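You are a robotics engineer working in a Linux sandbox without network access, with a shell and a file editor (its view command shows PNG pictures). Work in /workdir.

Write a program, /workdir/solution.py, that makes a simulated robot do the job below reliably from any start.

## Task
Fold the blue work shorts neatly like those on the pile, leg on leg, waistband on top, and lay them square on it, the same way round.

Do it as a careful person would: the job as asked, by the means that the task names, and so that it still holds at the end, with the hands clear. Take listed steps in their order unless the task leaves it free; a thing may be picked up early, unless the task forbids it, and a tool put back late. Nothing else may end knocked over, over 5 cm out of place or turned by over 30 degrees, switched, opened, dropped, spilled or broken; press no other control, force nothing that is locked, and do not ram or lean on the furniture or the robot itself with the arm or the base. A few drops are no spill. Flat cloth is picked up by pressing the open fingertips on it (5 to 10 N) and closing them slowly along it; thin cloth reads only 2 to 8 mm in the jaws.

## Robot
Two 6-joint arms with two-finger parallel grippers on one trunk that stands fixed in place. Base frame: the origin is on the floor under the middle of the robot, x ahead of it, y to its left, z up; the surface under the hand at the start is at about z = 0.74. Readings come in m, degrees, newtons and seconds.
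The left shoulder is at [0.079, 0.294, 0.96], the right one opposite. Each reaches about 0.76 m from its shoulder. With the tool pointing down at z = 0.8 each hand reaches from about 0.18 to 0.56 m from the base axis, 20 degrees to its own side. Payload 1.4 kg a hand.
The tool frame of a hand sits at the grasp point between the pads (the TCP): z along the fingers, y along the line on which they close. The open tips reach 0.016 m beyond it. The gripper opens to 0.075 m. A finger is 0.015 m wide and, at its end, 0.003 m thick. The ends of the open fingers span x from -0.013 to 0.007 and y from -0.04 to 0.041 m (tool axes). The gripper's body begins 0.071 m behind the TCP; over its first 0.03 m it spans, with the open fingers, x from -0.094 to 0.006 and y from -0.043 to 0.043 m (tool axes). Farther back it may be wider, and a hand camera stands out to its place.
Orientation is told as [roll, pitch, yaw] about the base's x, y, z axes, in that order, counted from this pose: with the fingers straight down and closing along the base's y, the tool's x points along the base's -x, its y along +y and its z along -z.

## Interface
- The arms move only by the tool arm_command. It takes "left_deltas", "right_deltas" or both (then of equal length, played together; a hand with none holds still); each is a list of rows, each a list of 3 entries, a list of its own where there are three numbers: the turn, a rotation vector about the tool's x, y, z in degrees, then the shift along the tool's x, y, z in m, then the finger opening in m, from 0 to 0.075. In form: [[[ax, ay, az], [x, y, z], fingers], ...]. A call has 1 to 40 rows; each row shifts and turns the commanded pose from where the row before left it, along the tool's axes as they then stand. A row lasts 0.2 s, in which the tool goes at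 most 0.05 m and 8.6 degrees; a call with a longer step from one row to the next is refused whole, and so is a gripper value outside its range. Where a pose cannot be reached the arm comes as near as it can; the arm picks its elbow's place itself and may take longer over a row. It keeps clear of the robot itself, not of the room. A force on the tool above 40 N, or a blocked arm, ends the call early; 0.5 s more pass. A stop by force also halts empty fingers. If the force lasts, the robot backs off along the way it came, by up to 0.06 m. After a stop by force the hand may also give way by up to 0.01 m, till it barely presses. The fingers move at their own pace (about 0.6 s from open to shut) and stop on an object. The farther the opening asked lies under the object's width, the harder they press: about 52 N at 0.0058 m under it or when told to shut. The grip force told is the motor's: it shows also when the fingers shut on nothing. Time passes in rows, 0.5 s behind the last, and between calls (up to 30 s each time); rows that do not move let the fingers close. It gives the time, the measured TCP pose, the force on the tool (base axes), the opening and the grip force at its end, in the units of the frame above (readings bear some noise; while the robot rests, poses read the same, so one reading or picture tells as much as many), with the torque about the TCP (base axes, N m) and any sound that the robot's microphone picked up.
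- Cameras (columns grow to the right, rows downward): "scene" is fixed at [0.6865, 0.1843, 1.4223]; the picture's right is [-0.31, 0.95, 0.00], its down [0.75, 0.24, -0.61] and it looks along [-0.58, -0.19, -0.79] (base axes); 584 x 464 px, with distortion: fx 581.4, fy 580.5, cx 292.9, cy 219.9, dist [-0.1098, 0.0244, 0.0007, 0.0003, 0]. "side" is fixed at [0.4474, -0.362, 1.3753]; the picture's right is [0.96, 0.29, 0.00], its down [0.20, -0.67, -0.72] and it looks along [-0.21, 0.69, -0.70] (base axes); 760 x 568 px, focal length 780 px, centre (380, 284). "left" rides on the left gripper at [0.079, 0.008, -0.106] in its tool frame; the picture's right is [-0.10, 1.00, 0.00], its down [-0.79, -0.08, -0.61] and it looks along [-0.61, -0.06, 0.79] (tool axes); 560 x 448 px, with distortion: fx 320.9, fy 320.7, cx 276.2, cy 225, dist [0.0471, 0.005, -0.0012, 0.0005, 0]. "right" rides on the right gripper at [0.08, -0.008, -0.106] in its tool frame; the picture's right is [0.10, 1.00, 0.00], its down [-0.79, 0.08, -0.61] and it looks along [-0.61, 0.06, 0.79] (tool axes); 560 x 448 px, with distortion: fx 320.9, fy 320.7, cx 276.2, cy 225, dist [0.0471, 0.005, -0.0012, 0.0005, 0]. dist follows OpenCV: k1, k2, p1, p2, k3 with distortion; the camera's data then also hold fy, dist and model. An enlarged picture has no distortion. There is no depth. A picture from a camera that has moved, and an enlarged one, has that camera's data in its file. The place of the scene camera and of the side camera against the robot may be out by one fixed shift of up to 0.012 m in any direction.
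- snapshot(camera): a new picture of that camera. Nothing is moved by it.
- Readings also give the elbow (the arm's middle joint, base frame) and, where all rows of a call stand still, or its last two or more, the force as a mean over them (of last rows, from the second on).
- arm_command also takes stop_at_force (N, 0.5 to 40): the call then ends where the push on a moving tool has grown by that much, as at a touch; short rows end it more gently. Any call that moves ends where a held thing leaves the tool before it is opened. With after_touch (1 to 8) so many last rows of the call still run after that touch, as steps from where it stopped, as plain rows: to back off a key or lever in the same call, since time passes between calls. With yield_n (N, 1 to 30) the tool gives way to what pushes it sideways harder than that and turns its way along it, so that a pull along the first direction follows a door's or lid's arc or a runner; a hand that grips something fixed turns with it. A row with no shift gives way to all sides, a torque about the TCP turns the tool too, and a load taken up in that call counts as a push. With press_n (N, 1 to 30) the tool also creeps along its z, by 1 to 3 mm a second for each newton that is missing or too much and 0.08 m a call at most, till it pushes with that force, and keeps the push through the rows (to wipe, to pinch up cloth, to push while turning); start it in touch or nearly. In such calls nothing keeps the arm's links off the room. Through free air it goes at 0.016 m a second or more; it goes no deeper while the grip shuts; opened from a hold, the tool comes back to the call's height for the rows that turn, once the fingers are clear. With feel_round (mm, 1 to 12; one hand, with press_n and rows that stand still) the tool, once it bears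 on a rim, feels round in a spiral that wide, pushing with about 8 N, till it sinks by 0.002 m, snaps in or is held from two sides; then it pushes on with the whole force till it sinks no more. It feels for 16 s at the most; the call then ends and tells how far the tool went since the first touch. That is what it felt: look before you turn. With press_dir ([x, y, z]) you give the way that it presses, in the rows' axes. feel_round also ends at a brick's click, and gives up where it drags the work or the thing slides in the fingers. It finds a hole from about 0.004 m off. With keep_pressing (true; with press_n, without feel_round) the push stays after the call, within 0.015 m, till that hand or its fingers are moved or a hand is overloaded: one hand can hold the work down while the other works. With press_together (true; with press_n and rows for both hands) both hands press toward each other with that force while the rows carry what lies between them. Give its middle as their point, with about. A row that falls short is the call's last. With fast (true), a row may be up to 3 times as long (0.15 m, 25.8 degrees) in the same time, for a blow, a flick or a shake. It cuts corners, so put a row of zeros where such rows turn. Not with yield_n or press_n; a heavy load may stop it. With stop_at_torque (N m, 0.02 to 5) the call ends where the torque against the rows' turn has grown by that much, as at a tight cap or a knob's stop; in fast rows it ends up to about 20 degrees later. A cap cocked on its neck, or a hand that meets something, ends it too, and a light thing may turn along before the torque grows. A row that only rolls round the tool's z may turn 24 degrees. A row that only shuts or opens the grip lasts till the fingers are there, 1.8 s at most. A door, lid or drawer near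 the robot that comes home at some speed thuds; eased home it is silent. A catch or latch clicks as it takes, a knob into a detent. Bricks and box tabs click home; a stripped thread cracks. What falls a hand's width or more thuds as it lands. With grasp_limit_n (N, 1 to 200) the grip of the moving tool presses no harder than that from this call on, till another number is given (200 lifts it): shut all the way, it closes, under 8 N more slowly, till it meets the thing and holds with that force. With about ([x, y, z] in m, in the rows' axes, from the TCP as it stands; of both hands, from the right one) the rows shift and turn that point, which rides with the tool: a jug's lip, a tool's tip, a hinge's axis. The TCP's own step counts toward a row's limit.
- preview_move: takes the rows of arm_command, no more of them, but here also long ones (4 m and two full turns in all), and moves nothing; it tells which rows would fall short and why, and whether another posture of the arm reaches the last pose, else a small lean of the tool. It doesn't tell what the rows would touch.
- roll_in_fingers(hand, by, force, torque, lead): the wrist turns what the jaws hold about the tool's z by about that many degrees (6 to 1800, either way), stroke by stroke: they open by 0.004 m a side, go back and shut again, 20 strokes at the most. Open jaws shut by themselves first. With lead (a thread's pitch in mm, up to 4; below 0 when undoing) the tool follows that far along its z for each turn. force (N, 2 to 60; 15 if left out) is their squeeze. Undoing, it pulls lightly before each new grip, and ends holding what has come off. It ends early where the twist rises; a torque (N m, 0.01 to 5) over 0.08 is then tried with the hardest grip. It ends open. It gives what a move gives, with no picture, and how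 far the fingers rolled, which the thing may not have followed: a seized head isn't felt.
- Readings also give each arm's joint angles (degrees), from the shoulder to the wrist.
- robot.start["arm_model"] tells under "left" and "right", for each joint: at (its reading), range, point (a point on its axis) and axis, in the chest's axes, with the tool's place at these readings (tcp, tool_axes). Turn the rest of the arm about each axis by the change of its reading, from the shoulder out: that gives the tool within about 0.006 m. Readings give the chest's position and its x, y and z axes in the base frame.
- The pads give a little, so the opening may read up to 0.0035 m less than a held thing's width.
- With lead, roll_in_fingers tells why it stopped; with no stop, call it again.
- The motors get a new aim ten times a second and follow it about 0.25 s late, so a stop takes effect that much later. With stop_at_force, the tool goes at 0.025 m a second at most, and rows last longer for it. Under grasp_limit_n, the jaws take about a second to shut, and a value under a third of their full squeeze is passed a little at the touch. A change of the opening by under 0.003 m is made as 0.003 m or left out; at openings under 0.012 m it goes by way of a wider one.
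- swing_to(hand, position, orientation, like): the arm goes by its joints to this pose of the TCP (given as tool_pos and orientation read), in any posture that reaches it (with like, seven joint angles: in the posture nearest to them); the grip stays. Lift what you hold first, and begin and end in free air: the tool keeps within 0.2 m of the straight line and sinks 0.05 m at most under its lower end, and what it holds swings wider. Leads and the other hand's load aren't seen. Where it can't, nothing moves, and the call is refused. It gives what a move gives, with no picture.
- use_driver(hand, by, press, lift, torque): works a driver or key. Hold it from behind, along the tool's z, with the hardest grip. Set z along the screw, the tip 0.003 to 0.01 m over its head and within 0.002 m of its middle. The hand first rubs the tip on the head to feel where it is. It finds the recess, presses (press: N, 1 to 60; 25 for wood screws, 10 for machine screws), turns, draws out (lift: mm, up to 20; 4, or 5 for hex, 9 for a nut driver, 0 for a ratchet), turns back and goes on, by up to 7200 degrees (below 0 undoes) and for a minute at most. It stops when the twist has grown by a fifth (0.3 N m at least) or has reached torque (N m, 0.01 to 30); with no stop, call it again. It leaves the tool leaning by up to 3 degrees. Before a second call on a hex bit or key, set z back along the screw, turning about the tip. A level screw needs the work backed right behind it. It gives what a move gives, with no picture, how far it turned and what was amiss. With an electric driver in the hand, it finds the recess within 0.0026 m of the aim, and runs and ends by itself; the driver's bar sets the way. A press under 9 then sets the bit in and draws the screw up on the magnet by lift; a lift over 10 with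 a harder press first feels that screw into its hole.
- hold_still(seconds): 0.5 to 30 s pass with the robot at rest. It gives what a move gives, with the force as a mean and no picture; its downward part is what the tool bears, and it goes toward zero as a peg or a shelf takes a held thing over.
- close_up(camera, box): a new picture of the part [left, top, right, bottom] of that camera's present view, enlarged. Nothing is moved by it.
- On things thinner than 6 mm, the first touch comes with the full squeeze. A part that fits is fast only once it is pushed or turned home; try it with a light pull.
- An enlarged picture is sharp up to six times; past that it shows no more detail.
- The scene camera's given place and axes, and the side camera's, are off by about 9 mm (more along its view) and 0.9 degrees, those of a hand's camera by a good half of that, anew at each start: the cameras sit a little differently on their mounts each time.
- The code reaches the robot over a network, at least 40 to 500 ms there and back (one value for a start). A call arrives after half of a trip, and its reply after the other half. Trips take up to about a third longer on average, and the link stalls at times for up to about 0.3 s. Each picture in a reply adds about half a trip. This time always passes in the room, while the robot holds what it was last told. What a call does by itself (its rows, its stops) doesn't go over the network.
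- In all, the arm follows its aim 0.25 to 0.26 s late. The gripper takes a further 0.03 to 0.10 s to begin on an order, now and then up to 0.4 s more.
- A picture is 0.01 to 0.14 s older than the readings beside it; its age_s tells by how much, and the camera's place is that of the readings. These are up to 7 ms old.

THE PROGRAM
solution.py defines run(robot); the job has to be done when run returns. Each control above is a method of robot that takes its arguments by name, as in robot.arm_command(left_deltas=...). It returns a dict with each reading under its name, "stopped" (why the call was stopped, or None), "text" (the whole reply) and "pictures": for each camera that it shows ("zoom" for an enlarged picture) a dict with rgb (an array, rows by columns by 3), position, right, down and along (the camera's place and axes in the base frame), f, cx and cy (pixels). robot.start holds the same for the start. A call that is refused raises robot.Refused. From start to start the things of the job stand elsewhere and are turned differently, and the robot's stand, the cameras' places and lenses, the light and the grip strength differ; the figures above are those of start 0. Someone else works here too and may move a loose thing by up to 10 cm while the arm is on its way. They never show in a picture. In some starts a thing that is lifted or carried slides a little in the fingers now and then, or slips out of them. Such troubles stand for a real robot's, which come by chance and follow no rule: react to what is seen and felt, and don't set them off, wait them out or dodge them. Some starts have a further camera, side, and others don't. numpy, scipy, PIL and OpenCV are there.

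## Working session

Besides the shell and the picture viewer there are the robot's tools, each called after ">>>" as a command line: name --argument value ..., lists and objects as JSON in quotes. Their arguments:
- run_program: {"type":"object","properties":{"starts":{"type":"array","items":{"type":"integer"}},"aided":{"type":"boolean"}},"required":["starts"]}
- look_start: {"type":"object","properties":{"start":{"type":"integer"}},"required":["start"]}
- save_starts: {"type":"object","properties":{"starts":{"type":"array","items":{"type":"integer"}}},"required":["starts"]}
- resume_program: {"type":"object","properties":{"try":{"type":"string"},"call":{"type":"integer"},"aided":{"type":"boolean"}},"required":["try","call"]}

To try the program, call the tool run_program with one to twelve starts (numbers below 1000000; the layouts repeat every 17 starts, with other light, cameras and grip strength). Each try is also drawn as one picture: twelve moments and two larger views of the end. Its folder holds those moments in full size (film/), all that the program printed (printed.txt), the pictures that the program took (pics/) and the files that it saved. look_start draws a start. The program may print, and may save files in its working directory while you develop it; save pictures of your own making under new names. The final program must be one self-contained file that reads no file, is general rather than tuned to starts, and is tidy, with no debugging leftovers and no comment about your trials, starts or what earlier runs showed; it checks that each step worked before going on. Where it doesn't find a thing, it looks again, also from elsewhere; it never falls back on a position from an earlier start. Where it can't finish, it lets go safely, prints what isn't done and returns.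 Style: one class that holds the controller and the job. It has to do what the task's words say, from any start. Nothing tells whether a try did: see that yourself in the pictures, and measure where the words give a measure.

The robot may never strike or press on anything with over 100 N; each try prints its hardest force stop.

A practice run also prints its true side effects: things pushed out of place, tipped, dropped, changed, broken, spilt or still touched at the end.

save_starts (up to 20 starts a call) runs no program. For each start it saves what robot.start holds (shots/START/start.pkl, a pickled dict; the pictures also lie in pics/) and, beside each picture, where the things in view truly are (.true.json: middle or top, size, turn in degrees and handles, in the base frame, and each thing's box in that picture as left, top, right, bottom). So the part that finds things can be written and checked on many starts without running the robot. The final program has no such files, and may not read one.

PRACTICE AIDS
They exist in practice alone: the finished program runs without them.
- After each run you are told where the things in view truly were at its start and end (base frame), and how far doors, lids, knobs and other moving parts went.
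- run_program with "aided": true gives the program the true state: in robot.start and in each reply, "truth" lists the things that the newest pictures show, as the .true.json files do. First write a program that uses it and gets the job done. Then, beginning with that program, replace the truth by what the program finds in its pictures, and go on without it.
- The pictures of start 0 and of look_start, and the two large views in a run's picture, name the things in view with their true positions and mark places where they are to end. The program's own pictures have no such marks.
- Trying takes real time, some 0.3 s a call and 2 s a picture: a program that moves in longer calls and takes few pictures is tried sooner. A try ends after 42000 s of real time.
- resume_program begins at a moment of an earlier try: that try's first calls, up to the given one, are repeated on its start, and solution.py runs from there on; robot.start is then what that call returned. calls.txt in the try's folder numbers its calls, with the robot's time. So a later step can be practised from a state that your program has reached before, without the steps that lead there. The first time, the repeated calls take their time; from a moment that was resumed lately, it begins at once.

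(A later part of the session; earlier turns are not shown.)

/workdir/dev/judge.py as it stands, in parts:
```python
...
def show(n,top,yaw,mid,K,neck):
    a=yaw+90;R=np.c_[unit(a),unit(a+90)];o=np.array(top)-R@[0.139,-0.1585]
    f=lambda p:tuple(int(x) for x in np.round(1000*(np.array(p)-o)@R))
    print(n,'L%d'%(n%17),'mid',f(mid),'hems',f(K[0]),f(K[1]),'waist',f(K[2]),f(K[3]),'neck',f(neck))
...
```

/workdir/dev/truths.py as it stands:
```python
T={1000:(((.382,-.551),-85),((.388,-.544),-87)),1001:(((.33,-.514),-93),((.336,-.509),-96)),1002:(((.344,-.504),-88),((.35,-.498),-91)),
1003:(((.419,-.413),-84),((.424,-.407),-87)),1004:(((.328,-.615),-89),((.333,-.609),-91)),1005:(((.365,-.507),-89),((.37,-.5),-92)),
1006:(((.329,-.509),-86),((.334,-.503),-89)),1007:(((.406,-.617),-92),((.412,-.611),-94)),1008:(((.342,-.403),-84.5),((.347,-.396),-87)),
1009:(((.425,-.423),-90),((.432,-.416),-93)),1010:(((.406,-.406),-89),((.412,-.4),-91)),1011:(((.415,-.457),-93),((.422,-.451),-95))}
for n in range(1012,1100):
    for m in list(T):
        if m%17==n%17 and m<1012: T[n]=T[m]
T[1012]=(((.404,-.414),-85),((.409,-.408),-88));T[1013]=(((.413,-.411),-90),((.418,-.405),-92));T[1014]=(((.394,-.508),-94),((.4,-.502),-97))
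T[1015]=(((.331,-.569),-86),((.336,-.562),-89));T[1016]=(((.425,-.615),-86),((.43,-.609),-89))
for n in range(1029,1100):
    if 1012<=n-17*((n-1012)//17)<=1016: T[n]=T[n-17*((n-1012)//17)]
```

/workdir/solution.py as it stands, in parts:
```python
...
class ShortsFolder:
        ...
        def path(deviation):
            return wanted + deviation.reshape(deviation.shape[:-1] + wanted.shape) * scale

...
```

```bash
cd /workdir; cat dev/judge.py; echo ------; cat dev/endpic.py; ls runs | tail -5
```

```text
import numpy as np
def unit(a): return np.array([np.cos(np.radians(a)),np.sin(np.radians(a))])
def show(n,top,yaw,mid,K,neck):
    a=yaw+90;R=np.c_[unit(a),unit(a+90)];o=np.array(top)-R@[0.139,-0.1585]
    f=lambda p:tuple(int(x) for x in np.round(1000*(np.array(p)-o)@R))
    print(n,'L%d'%(n%17),'mid',f(mid),'hems',f(K[0]),f(K[1]),'waist',f(K[2]),f(K[3]),'neck',f(neck))
D=[(1000,(.382,-.551),-85,(.362,-.531),[(.439,-.686),(.457,-.711),(.522,-.568),(.504,-.565)],(.494,-.379)),
(1001,(.33,-.514),-93,(.319,-.49),[(.353,-.668),(.399,-.676),(.481,-.537),(.454,-.545)],(.467,-.355)),
(1002,(.344,-.504),-88,(.324,-.481),[(.383,-.66),(.415,-.652),(.48,-.516),(.468,-.539)],(.466,-.345)),
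(1003,(.419,-.413),-84,(.409,-.399),[(.464,-.555),(.512,-.558),(.571,-.439),(.549,-.432)],(.541,-.25)),
(1004,(.328,-.615),-89,(.307,-.593),[(.387,-.732),(.4,-.764),(.465,-.653),(.439,-.653)],(.453,-.468)),
(1005,(.365,-.507),-89,(.348,-.489),[(.376,-.67),(.419,-.671),(.52,-.537),(.493,-.529)],(.5,-.347)),
(1006,(.329,-.509),-86,(.314,-.487),[(.37,-.651),(.403,-.664),(.487,-.527),(.46,-.521)],(.454,-.338)),
(1007,(.406,-.617),-92,(.392,-.592),[(.467,-.744),(.469,-.775),(.545,-.653),(.525,-.644)],(.533,-.461)),
(1008,(.342,-.403),-85,(.329,-.388),[(.391,-.551),(.424,-.566),(.486,-.441),(.475,-.425)],(.468,-.245)),
(1009,(.425,-.423),-90,(.414,-.398),[(.452,-.575),(.51,-.557),(.573,-.436),(.566,-.443)],(.557,-.255)),
(1010,(.406,-.406),-89,(.393,-.39),[(.445,-.561),(.466,-.574),(.551,-.446),(.535,-.432)],(.541,-.251)),
(1011,(.415,-.457),-93,(.408,-.438),[(.446,-.618),(.489,-.616),(.561,-.503),(.544,-.488)],(.555,-.306))]
if __name__=='__main__':
    for d in D: show(*d)
------
"""top-down end pictures of unaided runs: camera error from the picture of the bare pile at the same pose"""
import sys,json,glob,os
sys.path.insert(0,'/workdir/dev')
from top import *
from PIL import Image
def pic(f):
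    p=json.load(open(f[:-4]+'.json'));p['rgb']=np.array(Image.open(f).convert('RGB'));return p
def pose_of(c,yaw): a=yaw+90;return np.r_[np.array(c)-place([0,0,a],[0.139,-0.1585]),a]
CONT=FOLDED.astype(np.float32)*1000
def sd(P): return np.array([-cv2.pointPolygonTest(CONT,(float(x),float(y)),True) for x,y in P*1000])/1000
def views(run):
    F=sorted(glob.glob(f'/workdir/runs/{run}/pics/*_right.png'));P=[pic(f) for f in F];last=P[-1]
    same=[i for i,p in enumerate(P[:-1]) if np.linalg.norm(np.array(p['position'])-last['position'])<0.03 and np.dot(p['along'],last['along'])>0.99]
    V=[make_view(p) for p in P];g=white_balance(V[1:6]);out=[]
    for i in (same[0],len(P)-1):
        v=read_view(V[i],g);v.rgb=np.clip(P[i]['rgb']*g,0,255).astype(np.uint8);v.pivot=v.centre;out.append(v)
    return out
def calib(v,top,low):
    best=None
    for x0 in np.r_[[np.zeros(6)],0.07*np.eye(3,6),-0.07*np.eye(3,6)]:
        r=calib1(v,top,low,x0)
        if best is None or r[1]<best[1]: best=r
        if best[1]<1: break
    return best
def calib1(v,top,low,x0):
    def res(x):
        w=nudged(v,x);D=np.min([sd(local(p,on_level(w,rays,z)[0])) for p,z in ((top,0.769),(top,0.759),(low,0.753),(low,0.743))],0)
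        return np.r_[D/0.002,x/np.array([.05,.05,.05,.008,.008,.008])]
    rays=v.edges;x=x0
    for gate in (0.09,0.03,0.012):
        rays=v.edges;rays=rays[np.abs(res(x)[:-6])*0.002<gate]
        x=least_squares(res,x,loss='soft_l1',x_scale=0.01,diff_step=None,jac=lambda x:np.array([(res(x+e)-res(x-e))/4e-4 for e in 2e-4*np.eye(6)]).T).x
    return x,np.median(np.abs(res(x)[:-6]))*2,len(rays)
def one(run,top,low,res=0.0012):
    b,a=views(run);x,err,n=calib(b,top,low);box=(-0.06,0.34,-0.37,0.06)
    a=nudged(a,x);o=[1000*_ for _ in (overhang(a,top),)]
    im=np.ascontiguousarray(boost(ortho(a,top,box,res,0.782)));draw(im,FOLDED,box,res);draw(im,local(top,place(low,FOLDED)),box,res,(255,200,0))
    cv2.putText(im,run,(4,14),0,0.5,(255,0,255),1,cv2.LINE_AA)
    print(run,'calib %.1fmm n=%d'%(err,n),'beyond far,left,near,right',o[0].round());return im
if __name__=='__main__':
    import importlib;T=importlib.import_module('truths').T
    ims=[one(f'{sys.argv[1]}_start{n}',pose_of(*T[int(n)][0]),pose_of(*T[int(n)][1])) for n in sys.argv[2].split(',')]
    sheet(ims,4)
031_start1031
031_start1032
031_start1033
031_start1034
031_start1035
```

>>> run_program --starts '[1036,1037,1038,1039,1040,1041,1042,1043,1044,1045,1046,1047]'

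```text
start 1036: the program ran to its end; ended at 194 s after 136 calls; force stops 0; side effects: none; picture: runs/032_start1036/film.png
truly, at the start (base frame, m): blue work shorts middle [0.433, -0.01, 0.743], its own corners (two of the hem, then the upper outer ends) [[0.195, 0.307, 0.746], [0.195, -0.327, 0.746], [0.675, -0.208, 0.747], [0.674, 0.185, 0.751]], the middle of its top edge [0.675, -0.01, 0.742], 100% lying open; folded blue shorts middle [0.345, -0.505, 0.764], turned -88.0 degrees; folded blue shorts middle [0.35, -0.498, 0.748], turned -91.0 degrees; yellow duster middle [0.342, 0.458, 0.756], its own corners [[0.371, 0.43, 0.743], [0.343, 0.324, 0.741], [0.268, 0.476, 0.766], [0.403, 0.557, 0.741]], 28% lying open
truly, at the end (base frame, m): blue work shorts middle [0.327, -0.495, 0.782], its own corners (two of the hem, then the upper outer ends) [[0.368, -0.666, 0.765], [0.398, -0.678, 0.771], [0.491, -0.548, 0.776], [0.471, -0.537, 0.805]], the middle of its top edge [0.479, -0.356, 0.788], 32% lying open; folded blue shorts middle [0.344, -0.505, 0.764], turned -88.0 degrees; folded blue shorts middle [0.35, -0.498, 0.748], turned -91.0 degrees; yellow duster middle [0.342, 0.458, 0.756], its own corners [[0.371, 0.43, 0.743], [0.343, 0.324, 0.741], [0.268, 0.476, 0.766], [0.403, 0.557, 0.741]], 28% lying open

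start 1037: the program ran to its end; ended at 203 s after 148 calls; force stops 0; side effects: none; picture: runs/032_start1037/film.png
truly, at the start (base frame, m): blue work shorts middle [0.433, 0.09, 0.743], its own corners (two of the hem, then the upper outer ends) [[0.195, 0.407, 0.746], [0.195, -0.227, 0.746], [0.675, -0.108, 0.747], [0.674, 0.285, 0.751]], the middle of its top edge [0.675, 0.09, 0.742], 100% lying open; yellow duster middle [0.342, 0.558, 0.756], its own corners [[0.371, 0.53, 0.743], [0.343, 0.424, 0.741], [0.268, 0.576, 0.766], [0.403, 0.657, 0.741]], 28% lying open; folded blue shorts middle [0.419, -0.413, 0.764], turned -84.0 degrees; folded blue shorts middle [0.424, -0.407, 0.748], turned -87.0 degrees
truly, at the end (base frame, m): blue work shorts middle [0.414, -0.396, 0.781], its own corners (two of the hem, then the upper outer ends) [[0.474, -0.555, 0.773], [0.514, -0.56, 0.755], [0.57, -0.44, 0.774], [0.552, -0.434, 0.805]], the middle of its top edge [0.546, -0.251, 0.788], 31% lying open; folded blue shorts middle [0.419, -0.413, 0.764], turned -84.0 degrees; folded blue shorts middle [0.424, -0.407, 0.748], turned -87.0 degrees

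start 1038: the program ran to its end; ended at 192 s after 135 calls; force stops 0; side effects: none; picture: runs/032_start1038/film.png
truly, at the start (base frame, m): blue work shorts middle [0.433, -0.11, 0.743], its own corners (two of the hem, then the upper outer ends) [[0.195, 0.207, 0.746], [0.195, -0.427, 0.746], [0.675, -0.308, 0.747], [0.674, 0.085, 0.751]], the middle of its top edge [0.675, -0.11, 0.742], 100% lying open; yellow duster middle [0.342, 0.358, 0.756], its own corners [[0.371, 0.33, 0.743], [0.343, 0.224, 0.741], [0.268, 0.376, 0.766], [0.403, 0.457, 0.741]], 28% lying open; folded blue shorts middle [0.328, -0.615, 0.764], turned -89.0 degrees; folded blue shorts middle [0.333, -0.609, 0.748], turned -91.0 degrees
truly, at the end (base frame, m): blue work shorts middle [0.302, -0.585, 0.782], its own corners (two of the hem, then the upper outer ends) [[0.342, -0.748, 0.774], [0.395, -0.754, 0.773], [0.465, -0.632, 0.775], [0.455, -0.627, 0.8]], the middle of its top edge [0.441, -0.444, 0.788], 31% lying open; folded blue shorts middle [0.328, -0.615, 0.764], turned -89.0 degrees; yellow duster middle [0.342, 0.358, 0.756], its own corners [[0.371, 0.33, 0.743], [0.343, 0.224, 0.741], [0.268, 0.376, 0.766], [0.403, 0.457, 0.741]], 28% lying open; folded blue shorts middle [0.333, -0.609, 0.748], turned -91.0 degrees; red sealant bottle middle [0.203, 0.544, 0.775], turned 22.0 degrees; black caddy middle [0.385, 0.66, 0.753], turned 0.0 degrees; purple threadlocker bottle middle [0.203, 0.602, 0.775], turned 22.0 degrees; yellow oil bottle middle [0.203, 0.66, 0.779], turned 22.0 degrees

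start 1039: the program ran to its end; ended at 202 s after 135 calls; force stops 0; side effects: none; picture: runs/032_start1039/film.png
truly, at the start (base frame, m): blue work shorts middle [0.433, -0.01, 0.743], its own corners (two of the hem, then the upper outer ends) [[0.195, 0.307, 0.746], [0.195, -0.327, 0.746], [0.675, -0.208, 0.747], [0.674, 0.185, 0.751]], the middle of its top edge [0.675, -0.01, 0.742], 100% lying open; folded blue shorts middle [0.365, -0.507, 0.764], turned -89.0 degrees; folded blue shorts middle [0.37, -0.5, 0.748], turned -92.0 degrees
truly, at the end (base frame, m): blue work shorts middle [0.363, -0.494, 0.782], its own corners (two of the hem, then the upper outer ends) [[0.389, -0.644, 0.773], [0.427, -0.682, 0.753], [0.519, -0.553, 0.761], [0.506, -0.516, 0.808]], the middle of its top edge [0.501, -0.355, 0.774], 33% lying open; folded blue shorts middle [0.364, -0.507, 0.764], turned -89.0 degrees; folded blue shorts middle [0.37, -0.5, 0.748], turned -92.0 degrees; yellow duster middle [0.342, 0.458, 0.756], its own corners [[0.371, 0.43, 0.743], [0.343, 0.324, 0.741], [0.268, 0.476, 0.766], [0.403, 0.557, 0.741]], 28% lying open

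start 1040: the program ran to its end; ended at 223 s after 138 calls; force stops 0; side effects: none; picture: runs/032_start1040/film.png
truly, at the start (base frame, m): blue work shorts middle [0.433, -0.01, 0.743], its own corners (two of the hem, then the upper outer ends) [[0.195, 0.307, 0.746], [0.195, -0.327, 0.746], [0.675, -0.208, 0.747], [0.674, 0.185, 0.751]], the middle of its top edge [0.675, -0.01, 0.742], 100% lying open; yellow duster middle [0.342, 0.458, 0.756], its own corners [[0.371, 0.43, 0.743], [0.343, 0.324, 0.741], [0.268, 0.476, 0.766], [0.403, 0.557, 0.741]], 28% lying open; folded blue shorts middle [0.329, -0.509, 0.764], turned -86.0 degrees; folded blue shorts middle [0.334, -0.503, 0.748], turned -89.0 degrees
truly, at the end (base frame, m): blue work shorts middle [0.32, -0.498, 0.781], its own corners (two of the hem, then the upper outer ends) [[0.359, -0.666, 0.769], [0.381, -0.686, 0.761], [0.481, -0.553, 0.778], [0.468, -0.536, 0.803]], the middle of its top edge [0.467, -0.358, 0.778], 33% lying open; folded blue shorts middle [0.329, -0.509, 0.764], turned -86.0 degrees; folded blue shorts middle [0.334, -0.503, 0.748], turned -89.0 degrees; yellow duster middle [0.342, 0.458, 0.756], its own corners [[0.371, 0.43, 0.743], [0.343, 0.324, 0.741], [0.268, 0.476, 0.766], [0.403, 0.557, 0.741]], 28% lying open; red sealant bottle middle [0.203, 0.644, 0.775], turned 22.0 degrees

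start 1041: the program ran to its end; ended at 216 s after 134 calls; force stops 0; side effects: none; picture: runs/032_start1041/film.png
truly, at the start (base frame, m): blue work shorts middle [0.433, -0.11, 0.743], its own corners (two of the hem, then the upper outer ends) [[0.195, 0.207, 0.746], [0.195, -0.427, 0.746], [0.675, -0.308, 0.747], [0.674, 0.085, 0.751]], the middle of its top edge [0.675, -0.11, 0.742], 100% lying open; yellow duster middle [0.342, 0.358, 0.756], its own corners [[0.371, 0.33, 0.743], [0.343, 0.224, 0.741], [0.267, 0.376, 0.766], [0.403, 0.457, 0.741]], 28% lying open; folded blue shorts middle [0.406, -0.617, 0.764], turned -92.0 degrees; folded blue shorts middle [0.412, -0.611, 0.748], turned -94.0 degrees
truly, at the end (base frame, m): blue work shorts middle [0.397, -0.603, 0.782], its own corners (two of the hem, then the upper outer ends) [[0.404, -0.726, 0.773], [0.467, -0.784, 0.766], [0.541, -0.669, 0.774], [0.532, -0.666, 0.8]], the middle of its top edge [0.542, -0.48, 0.787], 30% lying open; folded blue shorts middle [0.406, -0.617, 0.764], turned -92.0 degrees; yellow duster middle [0.342, 0.358, 0.756], its own corners [[0.371, 0.33, 0.743], [0.343, 0.224, 0.741], [0.267, 0.376, 0.766], [0.403, 0.457, 0.741]], 28% lying open; folded blue shorts middle [0.411, -0.611, 0.748], turned -94.0 degrees; red sealant bottle middle [0.203, 0.544, 0.775], turned 22.0 degrees; black caddy middle [0.385, 0.66, 0.753], turned 0.0 degrees; purple threadlocker bottle middle [0.203, 0.602, 0.775], turned 22.0 degrees; yellow oil bottle middle [0.203, 0.66, 0.779], turned 22.0 degrees

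start 1042: the program ran to its end; ended at 236 s after 151 calls; force stops 0; side effects: none; picture: runs/032_start1042/film.png
truly, at the start (base frame, m): blue work shorts middle [0.433, 0.09, 0.743], its own corners (two of the hem, then the upper outer ends) [[0.195, 0.407, 0.746], [0.195, -0.227, 0.746], [0.675, -0.108, 0.747], [0.674, 0.285, 0.751]], the middle of its top edge [0.675, 0.09, 0.742], 100% lying open; yellow duster middle [0.342, 0.558, 0.756], its own corners [[0.371, 0.53, 0.743], [0.343, 0.424, 0.741], [0.267, 0.576, 0.766], [0.403, 0.657, 0.741]], 28% lying open; folded blue shorts middle [0.342, -0.403, 0.764], turned -84.0 degrees; folded blue shorts middle [0.347, -0.396, 0.748], turned -87.0 degrees
truly, at the end (base frame, m): blue work shorts middle [0.335, -0.389, 0.781], its own corners (two of the hem, then the upper outer ends) [[0.394, -0.555, 0.773], [0.444, -0.543, 0.761], [0.492, -0.445, 0.774], [0.49, -0.433, 0.797]], the middle of its top edge [0.48, -0.25, 0.781], 32% lying open; folded blue shorts middle [0.342, -0.403, 0.764], turned -84.0 degrees; folded blue shorts middle [0.347, -0.396, 0.748], turned -87.0 degrees; yellow duster middle [0.342, 0.558, 0.756], its own corners [[0.371, 0.53, 0.743], [0.343, 0.424, 0.741], [0.267, 0.576, 0.766], [0.403, 0.657, 0.741]], 28% lying open

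start 1043: the program ran to its end; ended at 253 s after 159 calls; force stops 0; side effects: none; picture: runs/032_start1043/film.png
truly, at the start (base frame, m): blue work shorts middle [0.533, 0.09, 0.743], its own corners (two of the hem, then the upper outer ends) [[0.295, 0.407, 0.746], [0.295, -0.227, 0.746], [0.775, -0.108, 0.747], [0.774, 0.285, 0.751]], the middle of its top edge [0.775, 0.09, 0.742], 100% lying open; folded blue shorts middle [0.426, -0.422, 0.764], turned -90.0 degrees; folded blue shorts middle [0.432, -0.416, 0.748], turned -93.0 degrees; yellow duster middle [0.442, 0.558, 0.756], its own corners [[0.471, 0.53, 0.743], [0.443, 0.424, 0.741], [0.367, 0.576, 0.766], [0.503, 0.657, 0.741]], 28% lying open
truly, at the end (base frame, m): blue work shorts middle [0.418, -0.399, 0.781], its own corners (two of the hem, then the upper outer ends) [[0.455, -0.58, 0.773], [0.508, -0.562, 0.774], [0.57, -0.448, 0.775], [0.565, -0.453, 0.798]], the middle of its top edge [0.566, -0.264, 0.793], 33% lying open; folded blue shorts middle [0.425, -0.422, 0.764], turned -90.0 degrees; folded blue shorts middle [0.432, -0.416, 0.748], turned -93.0 degrees; yellow duster middle [0.442, 0.558, 0.756], its own corners [[0.471, 0.53, 0.743], [0.443, 0.424, 0.741], [0.367, 0.576, 0.766], [0.503, 0.657, 0.741]], 28% lying open

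start 1044: the program ran to its end; ended at 211 s after 150 calls; force stops 0; side effects: none; picture: runs/032_start1044/film.png
truly, at the start (base frame, m): blue work shorts middle [0.433, 0.09, 0.743], its own corners (two of the hem, then the upper outer ends) [[0.195, 0.407, 0.746], [0.195, -0.227, 0.746], [0.675, -0.108, 0.747], [0.674, 0.285, 0.751]], the middle of its top edge [0.675, 0.09, 0.742], 100% lying open; yellow duster middle [0.342, 0.558, 0.756], its own corners [[0.371, 0.53, 0.743], [0.343, 0.424, 0.741], [0.267, 0.576, 0.766], [0.403, 0.657, 0.741]], 28% lying open; folded blue shorts middle [0.407, -0.406, 0.764], turned -89.0 degrees; folded blue shorts middle [0.412, -0.4, 0.748], turned -91.0 degrees
truly, at the end (base frame, m): blue work shorts middle [0.393, -0.392, 0.781], its own corners (two of the hem, then the upper outer ends) [[0.442, -0.554, 0.773], [0.482, -0.567, 0.765], [0.548, -0.461, 0.777], [0.539, -0.436, 0.796]], the middle of its top edge [0.546, -0.263, 0.779], 32% lying open; folded blue shorts middle [0.407, -0.406, 0.764], turned -89.0 degrees; folded blue shorts middle [0.412, -0.399, 0.748], turned -91.0 degrees

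start 1045: the program ran to its end; ended at 228 s after 146 calls; force stops 0; side effects: none; picture: runs/032_start1045/film.png
truly, at the start (base frame, m): blue work shorts middle [0.433, 0.04, 0.743], its own corners (two of the hem, then the upper outer ends) [[0.195, 0.357, 0.746], [0.195, -0.277, 0.746], [0.675, -0.158, 0.747], [0.674, 0.235, 0.751]], the middle of its top edge [0.675, 0.04, 0.742], 100% lying open; yellow duster middle [0.342, 0.508, 0.756], its own corners [[0.371, 0.48, 0.743], [0.343, 0.374, 0.741], [0.267, 0.526, 0.766], [0.403, 0.607, 0.741]], 28% lying open
truly, at the end (base frame, m): blue work shorts middle [0.404, -0.443, 0.781], its own corners (two of the hem, then the upper outer ends) [[0.425, -0.628, 0.756], [0.459, -0.638, 0.764], [0.558, -0.503, 0.777], [0.552, -0.492, 0.798]], the middle of its top edge [0.562, -0.308, 0.783], 33% lying open; folded blue shorts middle [0.416, -0.457, 0.764], turned -93.0 degrees; folded blue shorts middle [0.422, -0.451, 0.748], turned -95.0 degrees; yellow duster middle [0.342, 0.508, 0.756], its own corners [[0.371, 0.48, 0.743], [0.343, 0.374, 0.741], [0.267, 0.526, 0.766], [0.403, 0.607, 0.741]], 28% lying open

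start 1046: the program ran to its end; ended at 222 s after 145 calls; force stops 0; side effects: none; picture: runs/032_start1046/film.png
truly, at the start (base frame, m): blue work shorts middle [0.483, 0.09, 0.743], its own corners (two of the hem, then the upper outer ends) [[0.245, 0.407, 0.746], [0.245, -0.227, 0.746], [0.725, -0.108, 0.747], [0.724, 0.285, 0.751]], the middle of its top edge [0.725, 0.09, 0.742], 100% lying open; folded blue shorts middle [0.404, -0.414, 0.764], turned -85.0 degrees; folded blue shorts middle [0.409, -0.408, 0.748], turned -88.0 degrees; yellow duster middle [0.392, 0.558, 0.756], its own corners [[0.421, 0.53, 0.743], [0.393, 0.424, 0.741], [0.318, 0.576, 0.766], [0.453, 0.657, 0.741]], 28% lying open
truly, at the end (base frame, m): blue work shorts middle [0.393, -0.393, 0.781], its own corners (two of the hem, then the upper outer ends) [[0.465, -0.569, 0.774], [0.499, -0.549, 0.768], [0.545, -0.429, 0.773], [0.538, -0.443, 0.796]], the middle of its top edge [0.528, -0.251, 0.793], 32% lying open; folded blue shorts middle [0.404, -0.414, 0.764], turned -85.0 degrees; folded blue shorts middle [0.409, -0.408, 0.748], turned -88.0 degrees; yellow duster middle [0.392, 0.558, 0.756], its own corners [[0.421, 0.53, 0.743], [0.393, 0.424, 0.741], [0.318, 0.576, 0.766], [0.453, 0.657, 0.741]], 28% lying open

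start 1047: the program ran to its end; ended at 247 s after 152 calls; force stops 0; side effects: none; picture: runs/032_start1047/film.png
truly, at the start (base frame, m): blue work shorts middle [0.483, 0.09, 0.743], its own corners (two of the hem, then the upper outer ends) [[0.245, 0.407, 0.746], [0.245, -0.227, 0.746], [0.725, -0.108, 0.747], [0.724, 0.285, 0.751]], the middle of its top edge [0.725, 0.09, 0.742], 100% lying open; yellow duster middle [0.392, 0.558, 0.756], its own corners [[0.421, 0.53, 0.743], [0.393, 0.424, 0.741], [0.318, 0.576, 0.766], [0.453, 0.657, 0.741]], 28% lying open; folded blue shorts middle [0.413, -0.411, 0.764], turned -90.0 degrees; folded blue shorts middle [0.418, -0.405, 0.748], turned -92.0 degrees
truly, at the end (base frame, m): blue work shorts middle [0.399, -0.393, 0.781], its own corners (two of the hem, then the upper outer ends) [[0.451, -0.566, 0.773], [0.484, -0.568, 0.776], [0.546, -0.457, 0.778], [0.54, -0.445, 0.803]], the middle of its top edge [0.552, -0.262, 0.784], 31% lying open; folded blue shorts middle [0.412, -0.411, 0.764], turned -90.0 degrees; folded blue shorts middle [0.418, -0.405, 0.748], turned -92.0 degrees; yellow duster middle [0.392, 0.558, 0.756], its own corners [[0.421, 0.53, 0.743], [0.393, 0.424, 0.741], [0.318, 0.576, 0.766], [0.453, 0.657, 0.741]], 28% lying open
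```

```bash
cd /workdir; md5sum solution.py; for n in $(seq 1036 1047); do echo -n "$n: "; cat runs/032_start$n/printed.txt 2>/dev/null | head -3; echo; done
cat > tmp/j32.py <<'E'
import sys;sys.path.insert(0,'/workdir/dev')
from judge import show
from truths import T
D={1036:((.327,-.495),[(.368,-.666),(.398,-.678),(.491,-.548),(.471,-.537)],(.479,-.356)),
1037:((.414,-.396),[(.474,-.555),(.514,-.56),(.57,-.44),(.552,-.434)],(.546,-.251)),
1038:((.302,-.585),[(.342,-.748),(.395,-.754),(.465,-.632),(.455,-.627)],(.441,-.444)),
1039:((.363,-.494),[(.389,-.644),(.427,-.682),(.519,-.553),(.506,-.516)],(.501,-.355)),
1040:((.32,-.498),[(.359,-.666),(.381,-.686),(.481,-.553),(.468,-.536)],(.467,-.358)),
1041:((.397,-.603),[(.404,-.726),(.467,-.784),(.541,-.669),(.532,-.666)],(.542,-.48)),
1042:((.335,-.389),[(.394,-.555),(.444,-.543),(.492,-.445),(.49,-.433)],(.48,-.25)),
1043:((.418,-.399),[(.455,-.58),(.508,-.562),(.57,-.448),(.565,-.453)],(.566,-.264)),
1044:((.393,-.392),[(.442,-.554),(.482,-.567),(.548,-.461),(.539,-.436)],(.546,-.263)),
1045:((.404,-.443),[(.425,-.628),(.459,-.638),(.558,-.503),(.552,-.492)],(.562,-.308)),
1046:((.393,-.393),[(.465,-.569),(.499,-.549),(.545,-.429),(.538,-.443)],(.528,-.251)),
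1047:((.399,-.393),[(.451,-.566),(.484,-.568),(.546,-.457),(.54,-.445)],(.552,-.262))}
for n,(mid,K,neck) in D.items(): show(n,*T[n][0],mid,K,neck)
E
python3 tmp/j32.py; OMP_NUM_THREADS=1 python3 dev/endpic.py 032 $(seq -s, 1036 1047)
```

```text
75b21cfbcbe77607beee0d99c3fa56a9  solution.py
1036: 
1037: 
1038: 
1039: 
1040: 
1041: 
1042: 
1043: 
1044: 
1045: 
1046: 
1047: 
1036 L16 mid (122, -149) hems (157, -321) (187, -334) waist (284, -208) (265, -196) neck (279, -15)
1037 L0 mid (136, -141) hems (179, -305) (218, -315) waist (286, -201) (269, -193) neck (282, -11)
1038 L1 mid (114, -128) hems (151, -292) (204, -299) waist (276, -178) (266, -173) neck (255, 11)
1039 L2 mid (137, -145) hems (161, -296) (198, -335) waist (292, -207) (280, -170) neck (278, -9)
1040 L3 mid (131, -147) hems (158, -317) (179, -339) waist (288, -213) (276, -195) neck (287, -17)
1041 L4 mid (130, -145) hems (141, -268) (206, -323) waist (276, -206) (267, -203) neck (270, -17)
1042 L5 mid (133, -144) hems (176, -315) (227, -308) waist (284, -215) (283, -203) neck (291, -19)
1043 L6 mid (132, -135) hems (169, -316) (222, -298) waist (284, -184) (279, -189) neck (280, 0)
1044 L7 mid (126, -144) hems (172, -307) (212, -321) waist (280, -216) (271, -191) neck (281, -18)
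1045 L8 mid (127, -145) hems (158, -329) (192, -337) waist (284, -197) (278, -186) neck (278, -2)
1046 L9 mid (130, -137) hems (186, -318) (222, -301) waist (278, -186) (270, -199) neck (277, -7)
1047 L10 mid (125, -141) hems (177, -314) (210, -316) waist (272, -205) (266, -193) neck (278, -10)
032_start1036 calib 0.6mm n=261 beyond far,left,near,right [14. 11. 10.  7.]
032_start1037 calib 1.0mm n=203 beyond far,left,near,right [15.  2. -1.  0.]
032_start1038 calib 0.5mm n=279 beyond far,left,near,right [ 1. 17. 19. -9.]
032_start1039 calib 0.7mm n=257 beyond far,left,near,right [20. 12.  3.  7.]
032_start1040 calib 0.6mm n=270 beyond far,left,near,right [23. 12.  1. -2.]
032_start1041 calib 0.5mm n=269 beyond far,left,near,right [ 8. 13. -1. -4.]
032_start1042 calib 1.9mm n=251 beyond far,left,near,right [23.  1.  4.  7.]
032_start1043 calib 0.6mm n=253 beyond far,left,near,right [17. 10.  1. -6.]
032_start1044 calib 0.6mm n=241 beyond far,left,near,right [15.  9.  9. 10.]
032_start1045 calib 0.6mm n=246 beyond far,left,near,right [15.  9.  3. 10.]
032_start1046 calib 1.1mm n=271 beyond far,left,near,right [12.  8.  3. -6.]
032_start1047 calib 0.8mm n=242 beyond far,left,near,right [11.  9.  7.  5.]
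```

View /workdir/tmp/a.png

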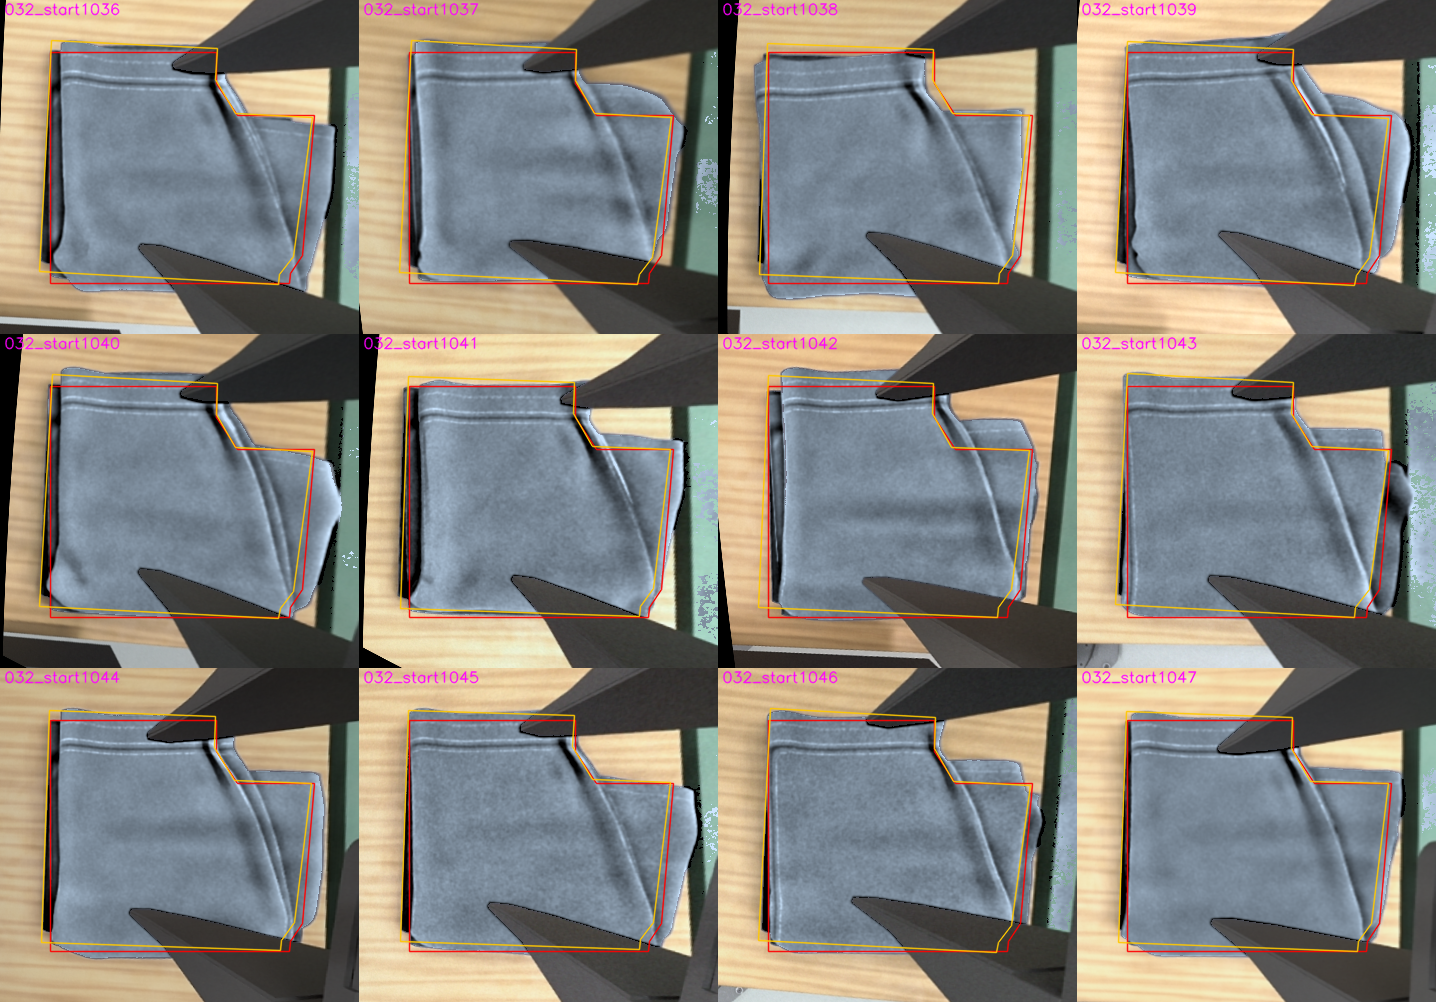

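```bash
cd /workdir; ls runs/032_start1040; cat dev/layend.py; echo ----; cat dev/build.py; echo ----; ls src; echo ---; cat dev/top.py; diff <(cat dev/solution_027.py) solution.py; diff dev/solution_029.py solution.py
```

```text
calls.txt
film
film.png
pics
printed.txt
solution.py
import sys,re,glob,numpy as np
sys.path.insert(0,'dev');import build;exec(build.source())
f=lambda s:np.array(s.replace(',',' ').split(),float)
R=[]
for b in sys.argv[1:]:
  for d in glob.glob(f'runs/{b}_start*'):
    t=open(d+'/log.txt').read();n=int(d.split('start')[1])
    la=re.findall(r'landing \(array\(\[(.*?)\]\), (\d+)\) \[(.*?)\]',t)[-1];pose,pile=f(la[0]),f(la[2])
    tp=f(re.findall(r'find<fold_onto_pile.*\| \[(.*?)\]',t)[-1])
    s=t[t.index('landing ('):];s0=s[:s.index('let_go')]
    L=re.findall(r'\| l \[(.*?)\] \[(.*?)\]',s0)[-1];Rr=re.findall(r'let_go.*?\| r \[(.*?)\] \[(.*?)\]',s)[0]
    o=re.findall(r'overhang \[(.*?)\] hems \[(.*?)\] \[(.*?)\] waist \[(.*?)\] \[(.*?)\] neck \[(.*?)\]',t)[0]
    pe=1000*(local(tp,place(pile,[0.139,-0.158]))-[0.139,-0.158])
    R.append((tp[0],b,n,n%17,int(la[1]),1000*np.linalg.norm(pose[:2]-pile[:2]),pe[0],*1000*local(pose,f(L[0])),1000*f(L[0])[2]-772,*(f(L[1])-[pose[2],0,0]),*1000*local(pile,f(Rr[0])),1000*f(Rr[0])[2]-772,*(f(Rr[1])-[pose[2],0,0]),f(o[0])[2],f(o[5])[0],f(o[3])[0],f(o[2])[0]))
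for r in sorted(R): print('%.2f %s %d L%-2d sl %2d tow %3.0f pe %2.0f | L %3.0f %3.0f %2.0f (%3.0f %2.0f %2.0f) R %3.0f %3.0f %2.0f (%3.0f %2.0f %2.0f) | near %2.0f neck %.0f low %.0f hem %.0f'%r)
----
import pickle,numpy as np,glob
def fp(st): return tuple(float(x) for x in np.round(st['pictures']['scene']['position'],4))+(round(float(st['pictures']['scene']['rgb'].mean()),1),)
def source(): return ''.join(open(f).read() for f in sorted(glob.glob('/workdir/src/*.py')))
def build(V={},watch=(),extra=''):
    VARS={fp(pickle.load(open(f'/workdir/shots/{n}/start.pkl','rb'))):v for n,v in V.items()}
    open('/workdir/solution.py','w').write(source()+open('/workdir/dev/spy.py').read()+extra+f'VARS={VARS}\nWATCH={list(watch)}\n')
def final(): open('/workdir/solution.py','w').write(source())
----
a_geometry.py
b_control.py
c_job.py
---
"""calibrated top-down pictures from log.pkl"""
import sys,pickle
sys.path.insert(0,'/workdir/dev');import build
exec(build.source())
class R: pass
def load(run): return pickle.load(open(f'/workdir/runs/{run.replace("_","_start")}/log.pkl','rb'))
_A={}
def ctl(run,e):
    r=R();n=run.split('_')[1]
    r.start=pickle.load(open(f'/workdir/shots/{n}/start.pkl','rb')) if 'first' not in e else e['first']
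    c=ShortsFolder(r);c.last=e['read'];c.bias=e['bias'];c.mount=e['mount'];c.pile=e['pile'];return c
def vw(run,e):
    v=ctl(run,e).view(e['cam'],e['pic']);v.rgb=np.clip(e['pic']['rgb']*e.get('gains',{}).get(e['cam'],1),0,255).astype(np.uint8);return v
def ortho(v,pose,box,res,z):
    us=np.arange(box[1],box[0],-res);vs=np.arange(box[3],box[2],-res)
    G=np.stack(np.meshgrid(us,vs,indexing='ij'),-1).reshape(-1,2)
    P=project(v,np.c_[place(pose,G),np.full(len(G),z)]).reshape(len(us),len(vs),2).astype(np.float32)
    return cv2.remap(v.rgb,P[...,0],P[...,1],cv2.INTER_LINEAR)
def draw(im,pts,box,res,col=(255,0,0)):
    p=np.c_[(box[3]-pts[:,1])/res,(box[1]-pts[:,0])/res]
    cv2.polylines(im,[np.round(p).astype(np.int32)],True,col,1,cv2.LINE_AA)
def truth(e,name): return [t for t in e['truth'] if t['name']==name]
def true_base(e):
    t=truth(e,'blue work shorts')[0];K=np.array(t['own_corners']); a = heading(K[2, :2] - K[1, :2]) - heading(np.array([0.48, 0.118])); return np.r_[K[1, :2] - place([0, 0, a], [0, -0.317]), a]
def true_pile(e):
    t=max(truth(e,'folded blue shorts'),key=lambda t:t['centre'][2]);a=t['yaw']+90;return np.r_[t['centre'][:2]-place([0,0,a],[0.139,-0.1585]),a]
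def boost(im):
    f=im.astype(np.float32);b=(f[...,2]-f[...,0])/(f[...,2]+f[...,0]+10)>0.085
    if b.sum()<100: return im
    g=f.mean(2);m=cv2.GaussianBlur(g*b,(0,0),25)/(cv2.GaussianBlur(b.astype(np.float32),(0,0),25)+1e-3)
    o=f.copy();o[b]=np.clip(150+(cv2.GaussianBlur(g,(0,0),0.7)/(m+1)-1)[b,None]*450,0,255)*[0.8,0.9,1];return o.astype(np.uint8)
def sheet(ims,cols,out='/workdir/tmp/a.png'):
    while len(ims)%cols: ims.append(ims[0]*0)
    cv2.imwrite(out,np.vstack([np.hstack(ims[i:i+cols]) for i in range(0,len(ims),cols)])[...,::-1])
def tile(run,e,kind,res=0.0015):
    v=vw(run,e)
    if kind=='h': pose,box,z,out=true_base(e),(-0.05,0.53,-0.37,0.06),0.746,HALVED
    else: pose,box,z,out=true_pile(e),(-0.07,0.35,-0.38,0.07),0.787,FOLDED
    im=np.ascontiguousarray(boost(ortho(v,pose,box,res,z)));draw(im,out,box,res)
    cv2.putText(im,f"{run} {e['cam']} #{e['n']}",(4,14),0,0.5,(255,0,255),1,cv2.LINE_AA);return im
if __name__=='__main__':
    kind,res,cols,batch,starts=sys.argv[1:6];ims=[]
    for s in starts.split(','):
        run=batch+'_'+s;L=load(run)
        for a in sys.argv[6:]:
            tag,cam,k=a.split(':');E=[e for e in L if tag in e['tag'] and e['cam']==cam]
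            try: ims.append(tile(run,E[int(k)],kind,float(res)))
            except IndexError: ims.append(tile(run,L[-1],kind,float(res))*0)
    sheet(ims,int(cols))
864,865c864,865
<         # The fold takes up some cloth, and so does a leaning pinch: each hand stops this short.
<         short = np.array([[0, 0.013], [-0.012, 0.019 + 0.0006 * self.now()[RIGHT, 5]]])
---
>         # The fold and the pinches take up some cloth, so each hand ends this far off its mark.
>         short = np.array([[0.012, 0.011], [-0.012, 0.025 + 0.0006 * self.now()[RIGHT, 5]]])
954c954,955
<             spots[:, 1] += across - 0.003
---
>             # The thick left end of the fold bulges toward the robot, so it is laid farther off.
>             spots += [(0.005, 0)[hand], across - 0.003]
865c865
<         short = np.array([[0.012, 0.011], [-0.012, 0.019 + 0.0006 * self.now()[RIGHT, 5]]])
---
>         short = np.array([[0.012, 0.011], [-0.012, 0.025 + 0.0006 * self.now()[RIGHT, 5]]])
954c954,955
<             spots[:, 1] += across - 0.003
---
>             # The thick left end of the fold bulges toward the robot, so it is laid farther off.
>             spots += [(0.005, 0)[hand], across - 0.003]
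```

```bash
cd /workdir; ls runs | sed 's/_start.*//' | sort | uniq -c | tr '\n' ' '; echo; ls runs/030_start* -d | tr '\n' ' '; ls runs/$(ls runs | grep ^030 | head -1); head -c 3000 runs/$(ls runs | grep ^030 | head -1)/printed.txt; cat dev/spy.py
```

```text
      1 003       3 004      12 006       1 007       6 008      12 009       1 010       1 011      12 012       6 013      12 015      12 016      12 017      12 019      12 023      12 024      12 025      12 026      12 027      12 028      12 029      12 030      12 031      12 032 
runs/030_start203 runs/030_start221 runs/030_start222 runs/030_start234 runs/030_start240 runs/030_start241 runs/030_start244 runs/030_start247 runs/030_start249 runs/030_start250 runs/030_start252 runs/030_start253 calls.txt
film
film.png
log.pkl
log.txt
pics
printed.txt
solution.py
{'S': 0.02} t=218 hems [ 137 -328] [ 180 -328] waist [ 290 -196] [ 269 -223] neck [284 -30] box [ 25 -10] [ -11 -287] [ 180 -328] [285 -21] top 0.802


# ---- development wrapper
import pickle, sys, time
np.set_printoptions(suppress=True, precision=3, linewidth=200)
SKIP = {'arm_command', 'snapshot', 'fit', 'plan', 'plan_hands', '<lambda>', 'send', 'play', 'travel', 'press', 'look', 'call', '<listcomp>', '<genexpr>', 'inner', 'look_at', 'after', 'snap', 'persist'}
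def where(n=2):
    f = sys._getframe(1); out = []
    while f and len(out) < n:
        if f.f_code.co_name not in SKIP: out.append(f.f_code.co_name)
        f = f.f_back
    return '<'.join(out)
class Spy:
    def __init__(s, robot):
        s.r = robot; s.start = robot.start; s.Refused = robot.Refused; s.n = 0; s.log = []; s.f = open('log.txt', 'w'); s.t0 = time.time(); s.truth = {}
        s.note(robot.start)
    def note(s, o):
        for i, t in enumerate(o.get('truth') or []): s.truth[t['name'] + ('_top' if 'folded' in t['name'] and t['centre'][2] > 0.757 else '')] = t
    def say(s, *a): print(*a, file=s.f, flush=True)
    def arm_command(s, **kw):
        o = s.r.arm_command(**kw); s.n += 1; s.c.last = o; S = s.c.now()
        s.say('#%d %s t=%.0f w=%.0f' % (s.n, where(), o['time_s'], time.time() - s.t0), *['| %s %s %s F%s w%.4f' % (h[0], S[k, :3], S[k, 3:].round(0), np.round(o[h + '_wrist_force']), o[h + '_grip_width']) for k, h in enumerate(HANDS) if h + '_deltas' in kw], o['stopped'] or '')
        for l in o['text'].split('\n'):
            if 'of reach' in l or 'sound' in l: s.say('    !', l[:250])
        return o
    def snapshot(s, camera):
        o = s.r.snapshot(camera=camera); s.n += 1; s.note(o)
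        s.log.append(dict(n=s.n, cam=camera, tag=where(), pic=o['pictures'][camera], read={k: v for k, v in s.c.last.items() if k != 'pictures'}, truth=list(s.truth.values()), bias=s.c.bias.copy(), mount=s.c.mount.copy(), pile=s.c.pile))
        if 'survey' in s.log[-1]['tag']: s.log[-1]['truth'] = list(s.truth.values())
        s.log[-1]['gains'] = dict(s.c.gains)
        return o
    def shorts(s):
        t = s.truth.get('blue work shorts')
        if not t: return ''
        K = np.array(t['own_corners']); a = heading(K[2, :2] - K[1, :2]) - heading(np.array([0.48, 0.118])); b = np.r_[K[1, :2] - place([0, 0, a], [0, -0.317]), a]
        return 'true base %s corners %s neck %s top %.3f' % (b, ' '.join(str(local(b, k)) for k in K[[0, 3]]), local(b, t['neck']), t['top_z'])
    def pile(s):
        t = s.truth.get('folded blue shorts_top')
        if t: a = t['yaw'] + 90; return np.r_[t['centre'][:2] - place([0, 0, a], [0.139, -0.1585]), a]
    def packet(s):
        t, p = s.truth.get('blue work shorts'), s.pile()
        if t and p is not None: return 'hems %s waist %s neck %s box %s top %.3f' % tuple([' '.join(str(np.round(1000 * local(p, k)).astype(int)) for k in K) for K in (t['own_corners'][:2], t['own_corners'][2:], [t['neck']], t['corners'])] + [t['top_z']])
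_fit, _overhang = fit, overhang
def run(robot):
    global fit
    spy = Spy(robot); c = spy.c = ShortsFolder(spy)
    if type(robot).__name__ == 'Fake': robot.attach(c)
    st = robot.start; key = tuple(np.round(st['pictures']['scene']['position'], 4)) + (st['pictures']['scene']['rgb'].mean(),)
    V = VARS[min(VARS, key=lambda k: np.abs(np.array(k) - key).sum())] if VARS else {}
    spy.say('variant', V); vars(c).update(V); LAY[:2, 1] = V.get('D', LAY[0, 1])
    def fit(views, outline, pose, *a, **kw):
        r = _fit(views, outline, pose, *a, **kw)
        spy.say('    fit@%d %s' % (spy.n, where()), r.pose, 'from', np.array(pose), 'seen %.2f bare %.2f |' % (r.seen, r.bare), spy.pile() if outline is FOLDED else spy.shorts()); return r
    def watch(name, cams=()):
        f = getattr(c, name)
        def inner(*a, **kw):
            if cams and name == 'let_go': c.look(*cams); spy.say('    release', spy.shorts() if len(a[0]) == 2 else spy.packet())
            r = f(*a, **kw)
            if name in ('take', 'take_across', 'landing'): spy.say('    ', name, str(r).replace(chr(10), ''), c.pile if name == 'landing' else '')
            if name == 'survey': spy.say('    joints', np.degrees(c.bias[:24].reshape(2, 12)[:, :6] * JOINT_SIGMA).round(1).tolist(), 'mount', (1000 * c.mount).round(1).tolist())
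            if cams and name != 'let_go': c.look(*cams)
            return r
        setattr(c, name, inner)
    for name in ('take', 'take_across', 'landing', 'survey'): watch(name)
    for name, cams in WATCH: watch(name, cams)
    _plan = c.plan
    def plan(wanted, weights, *a, **kw):
        S = _plan(wanted, weights, *a, **kw); M = c.clearances(S, kw.get('headroom', 0.015))
        if M.min() < 0.011: spy.say('    tight', where(3), [int(i) for i in np.unravel_index(M.argmin(), M.shape)], '%.3f' % M.min())
        return S
    c.plan = plan
    global overhang
    def overhang(view, pose):
        r = _overhang(view, pose); spy.say('    overhang', (1000 * r).round(), spy.packet()); return r
    try:
        c.run()
        if 'after' in globals(): after(c, spy)
    except Exception:
        import traceback; spy.say(traceback.format_exc()); print('EXC', traceback.format_exc()[-200:])
    finally:
        spy.log[0]['first'] = dict(robot.start, pictures=list(robot.start['pictures'])); pickle.dump(spy.log, open('log.pkl', 'wb')); spy.say('END', spy.packet()); print(V, 't=%.0f' % c.last['time_s'], spy.packet()); fit = _fit
```

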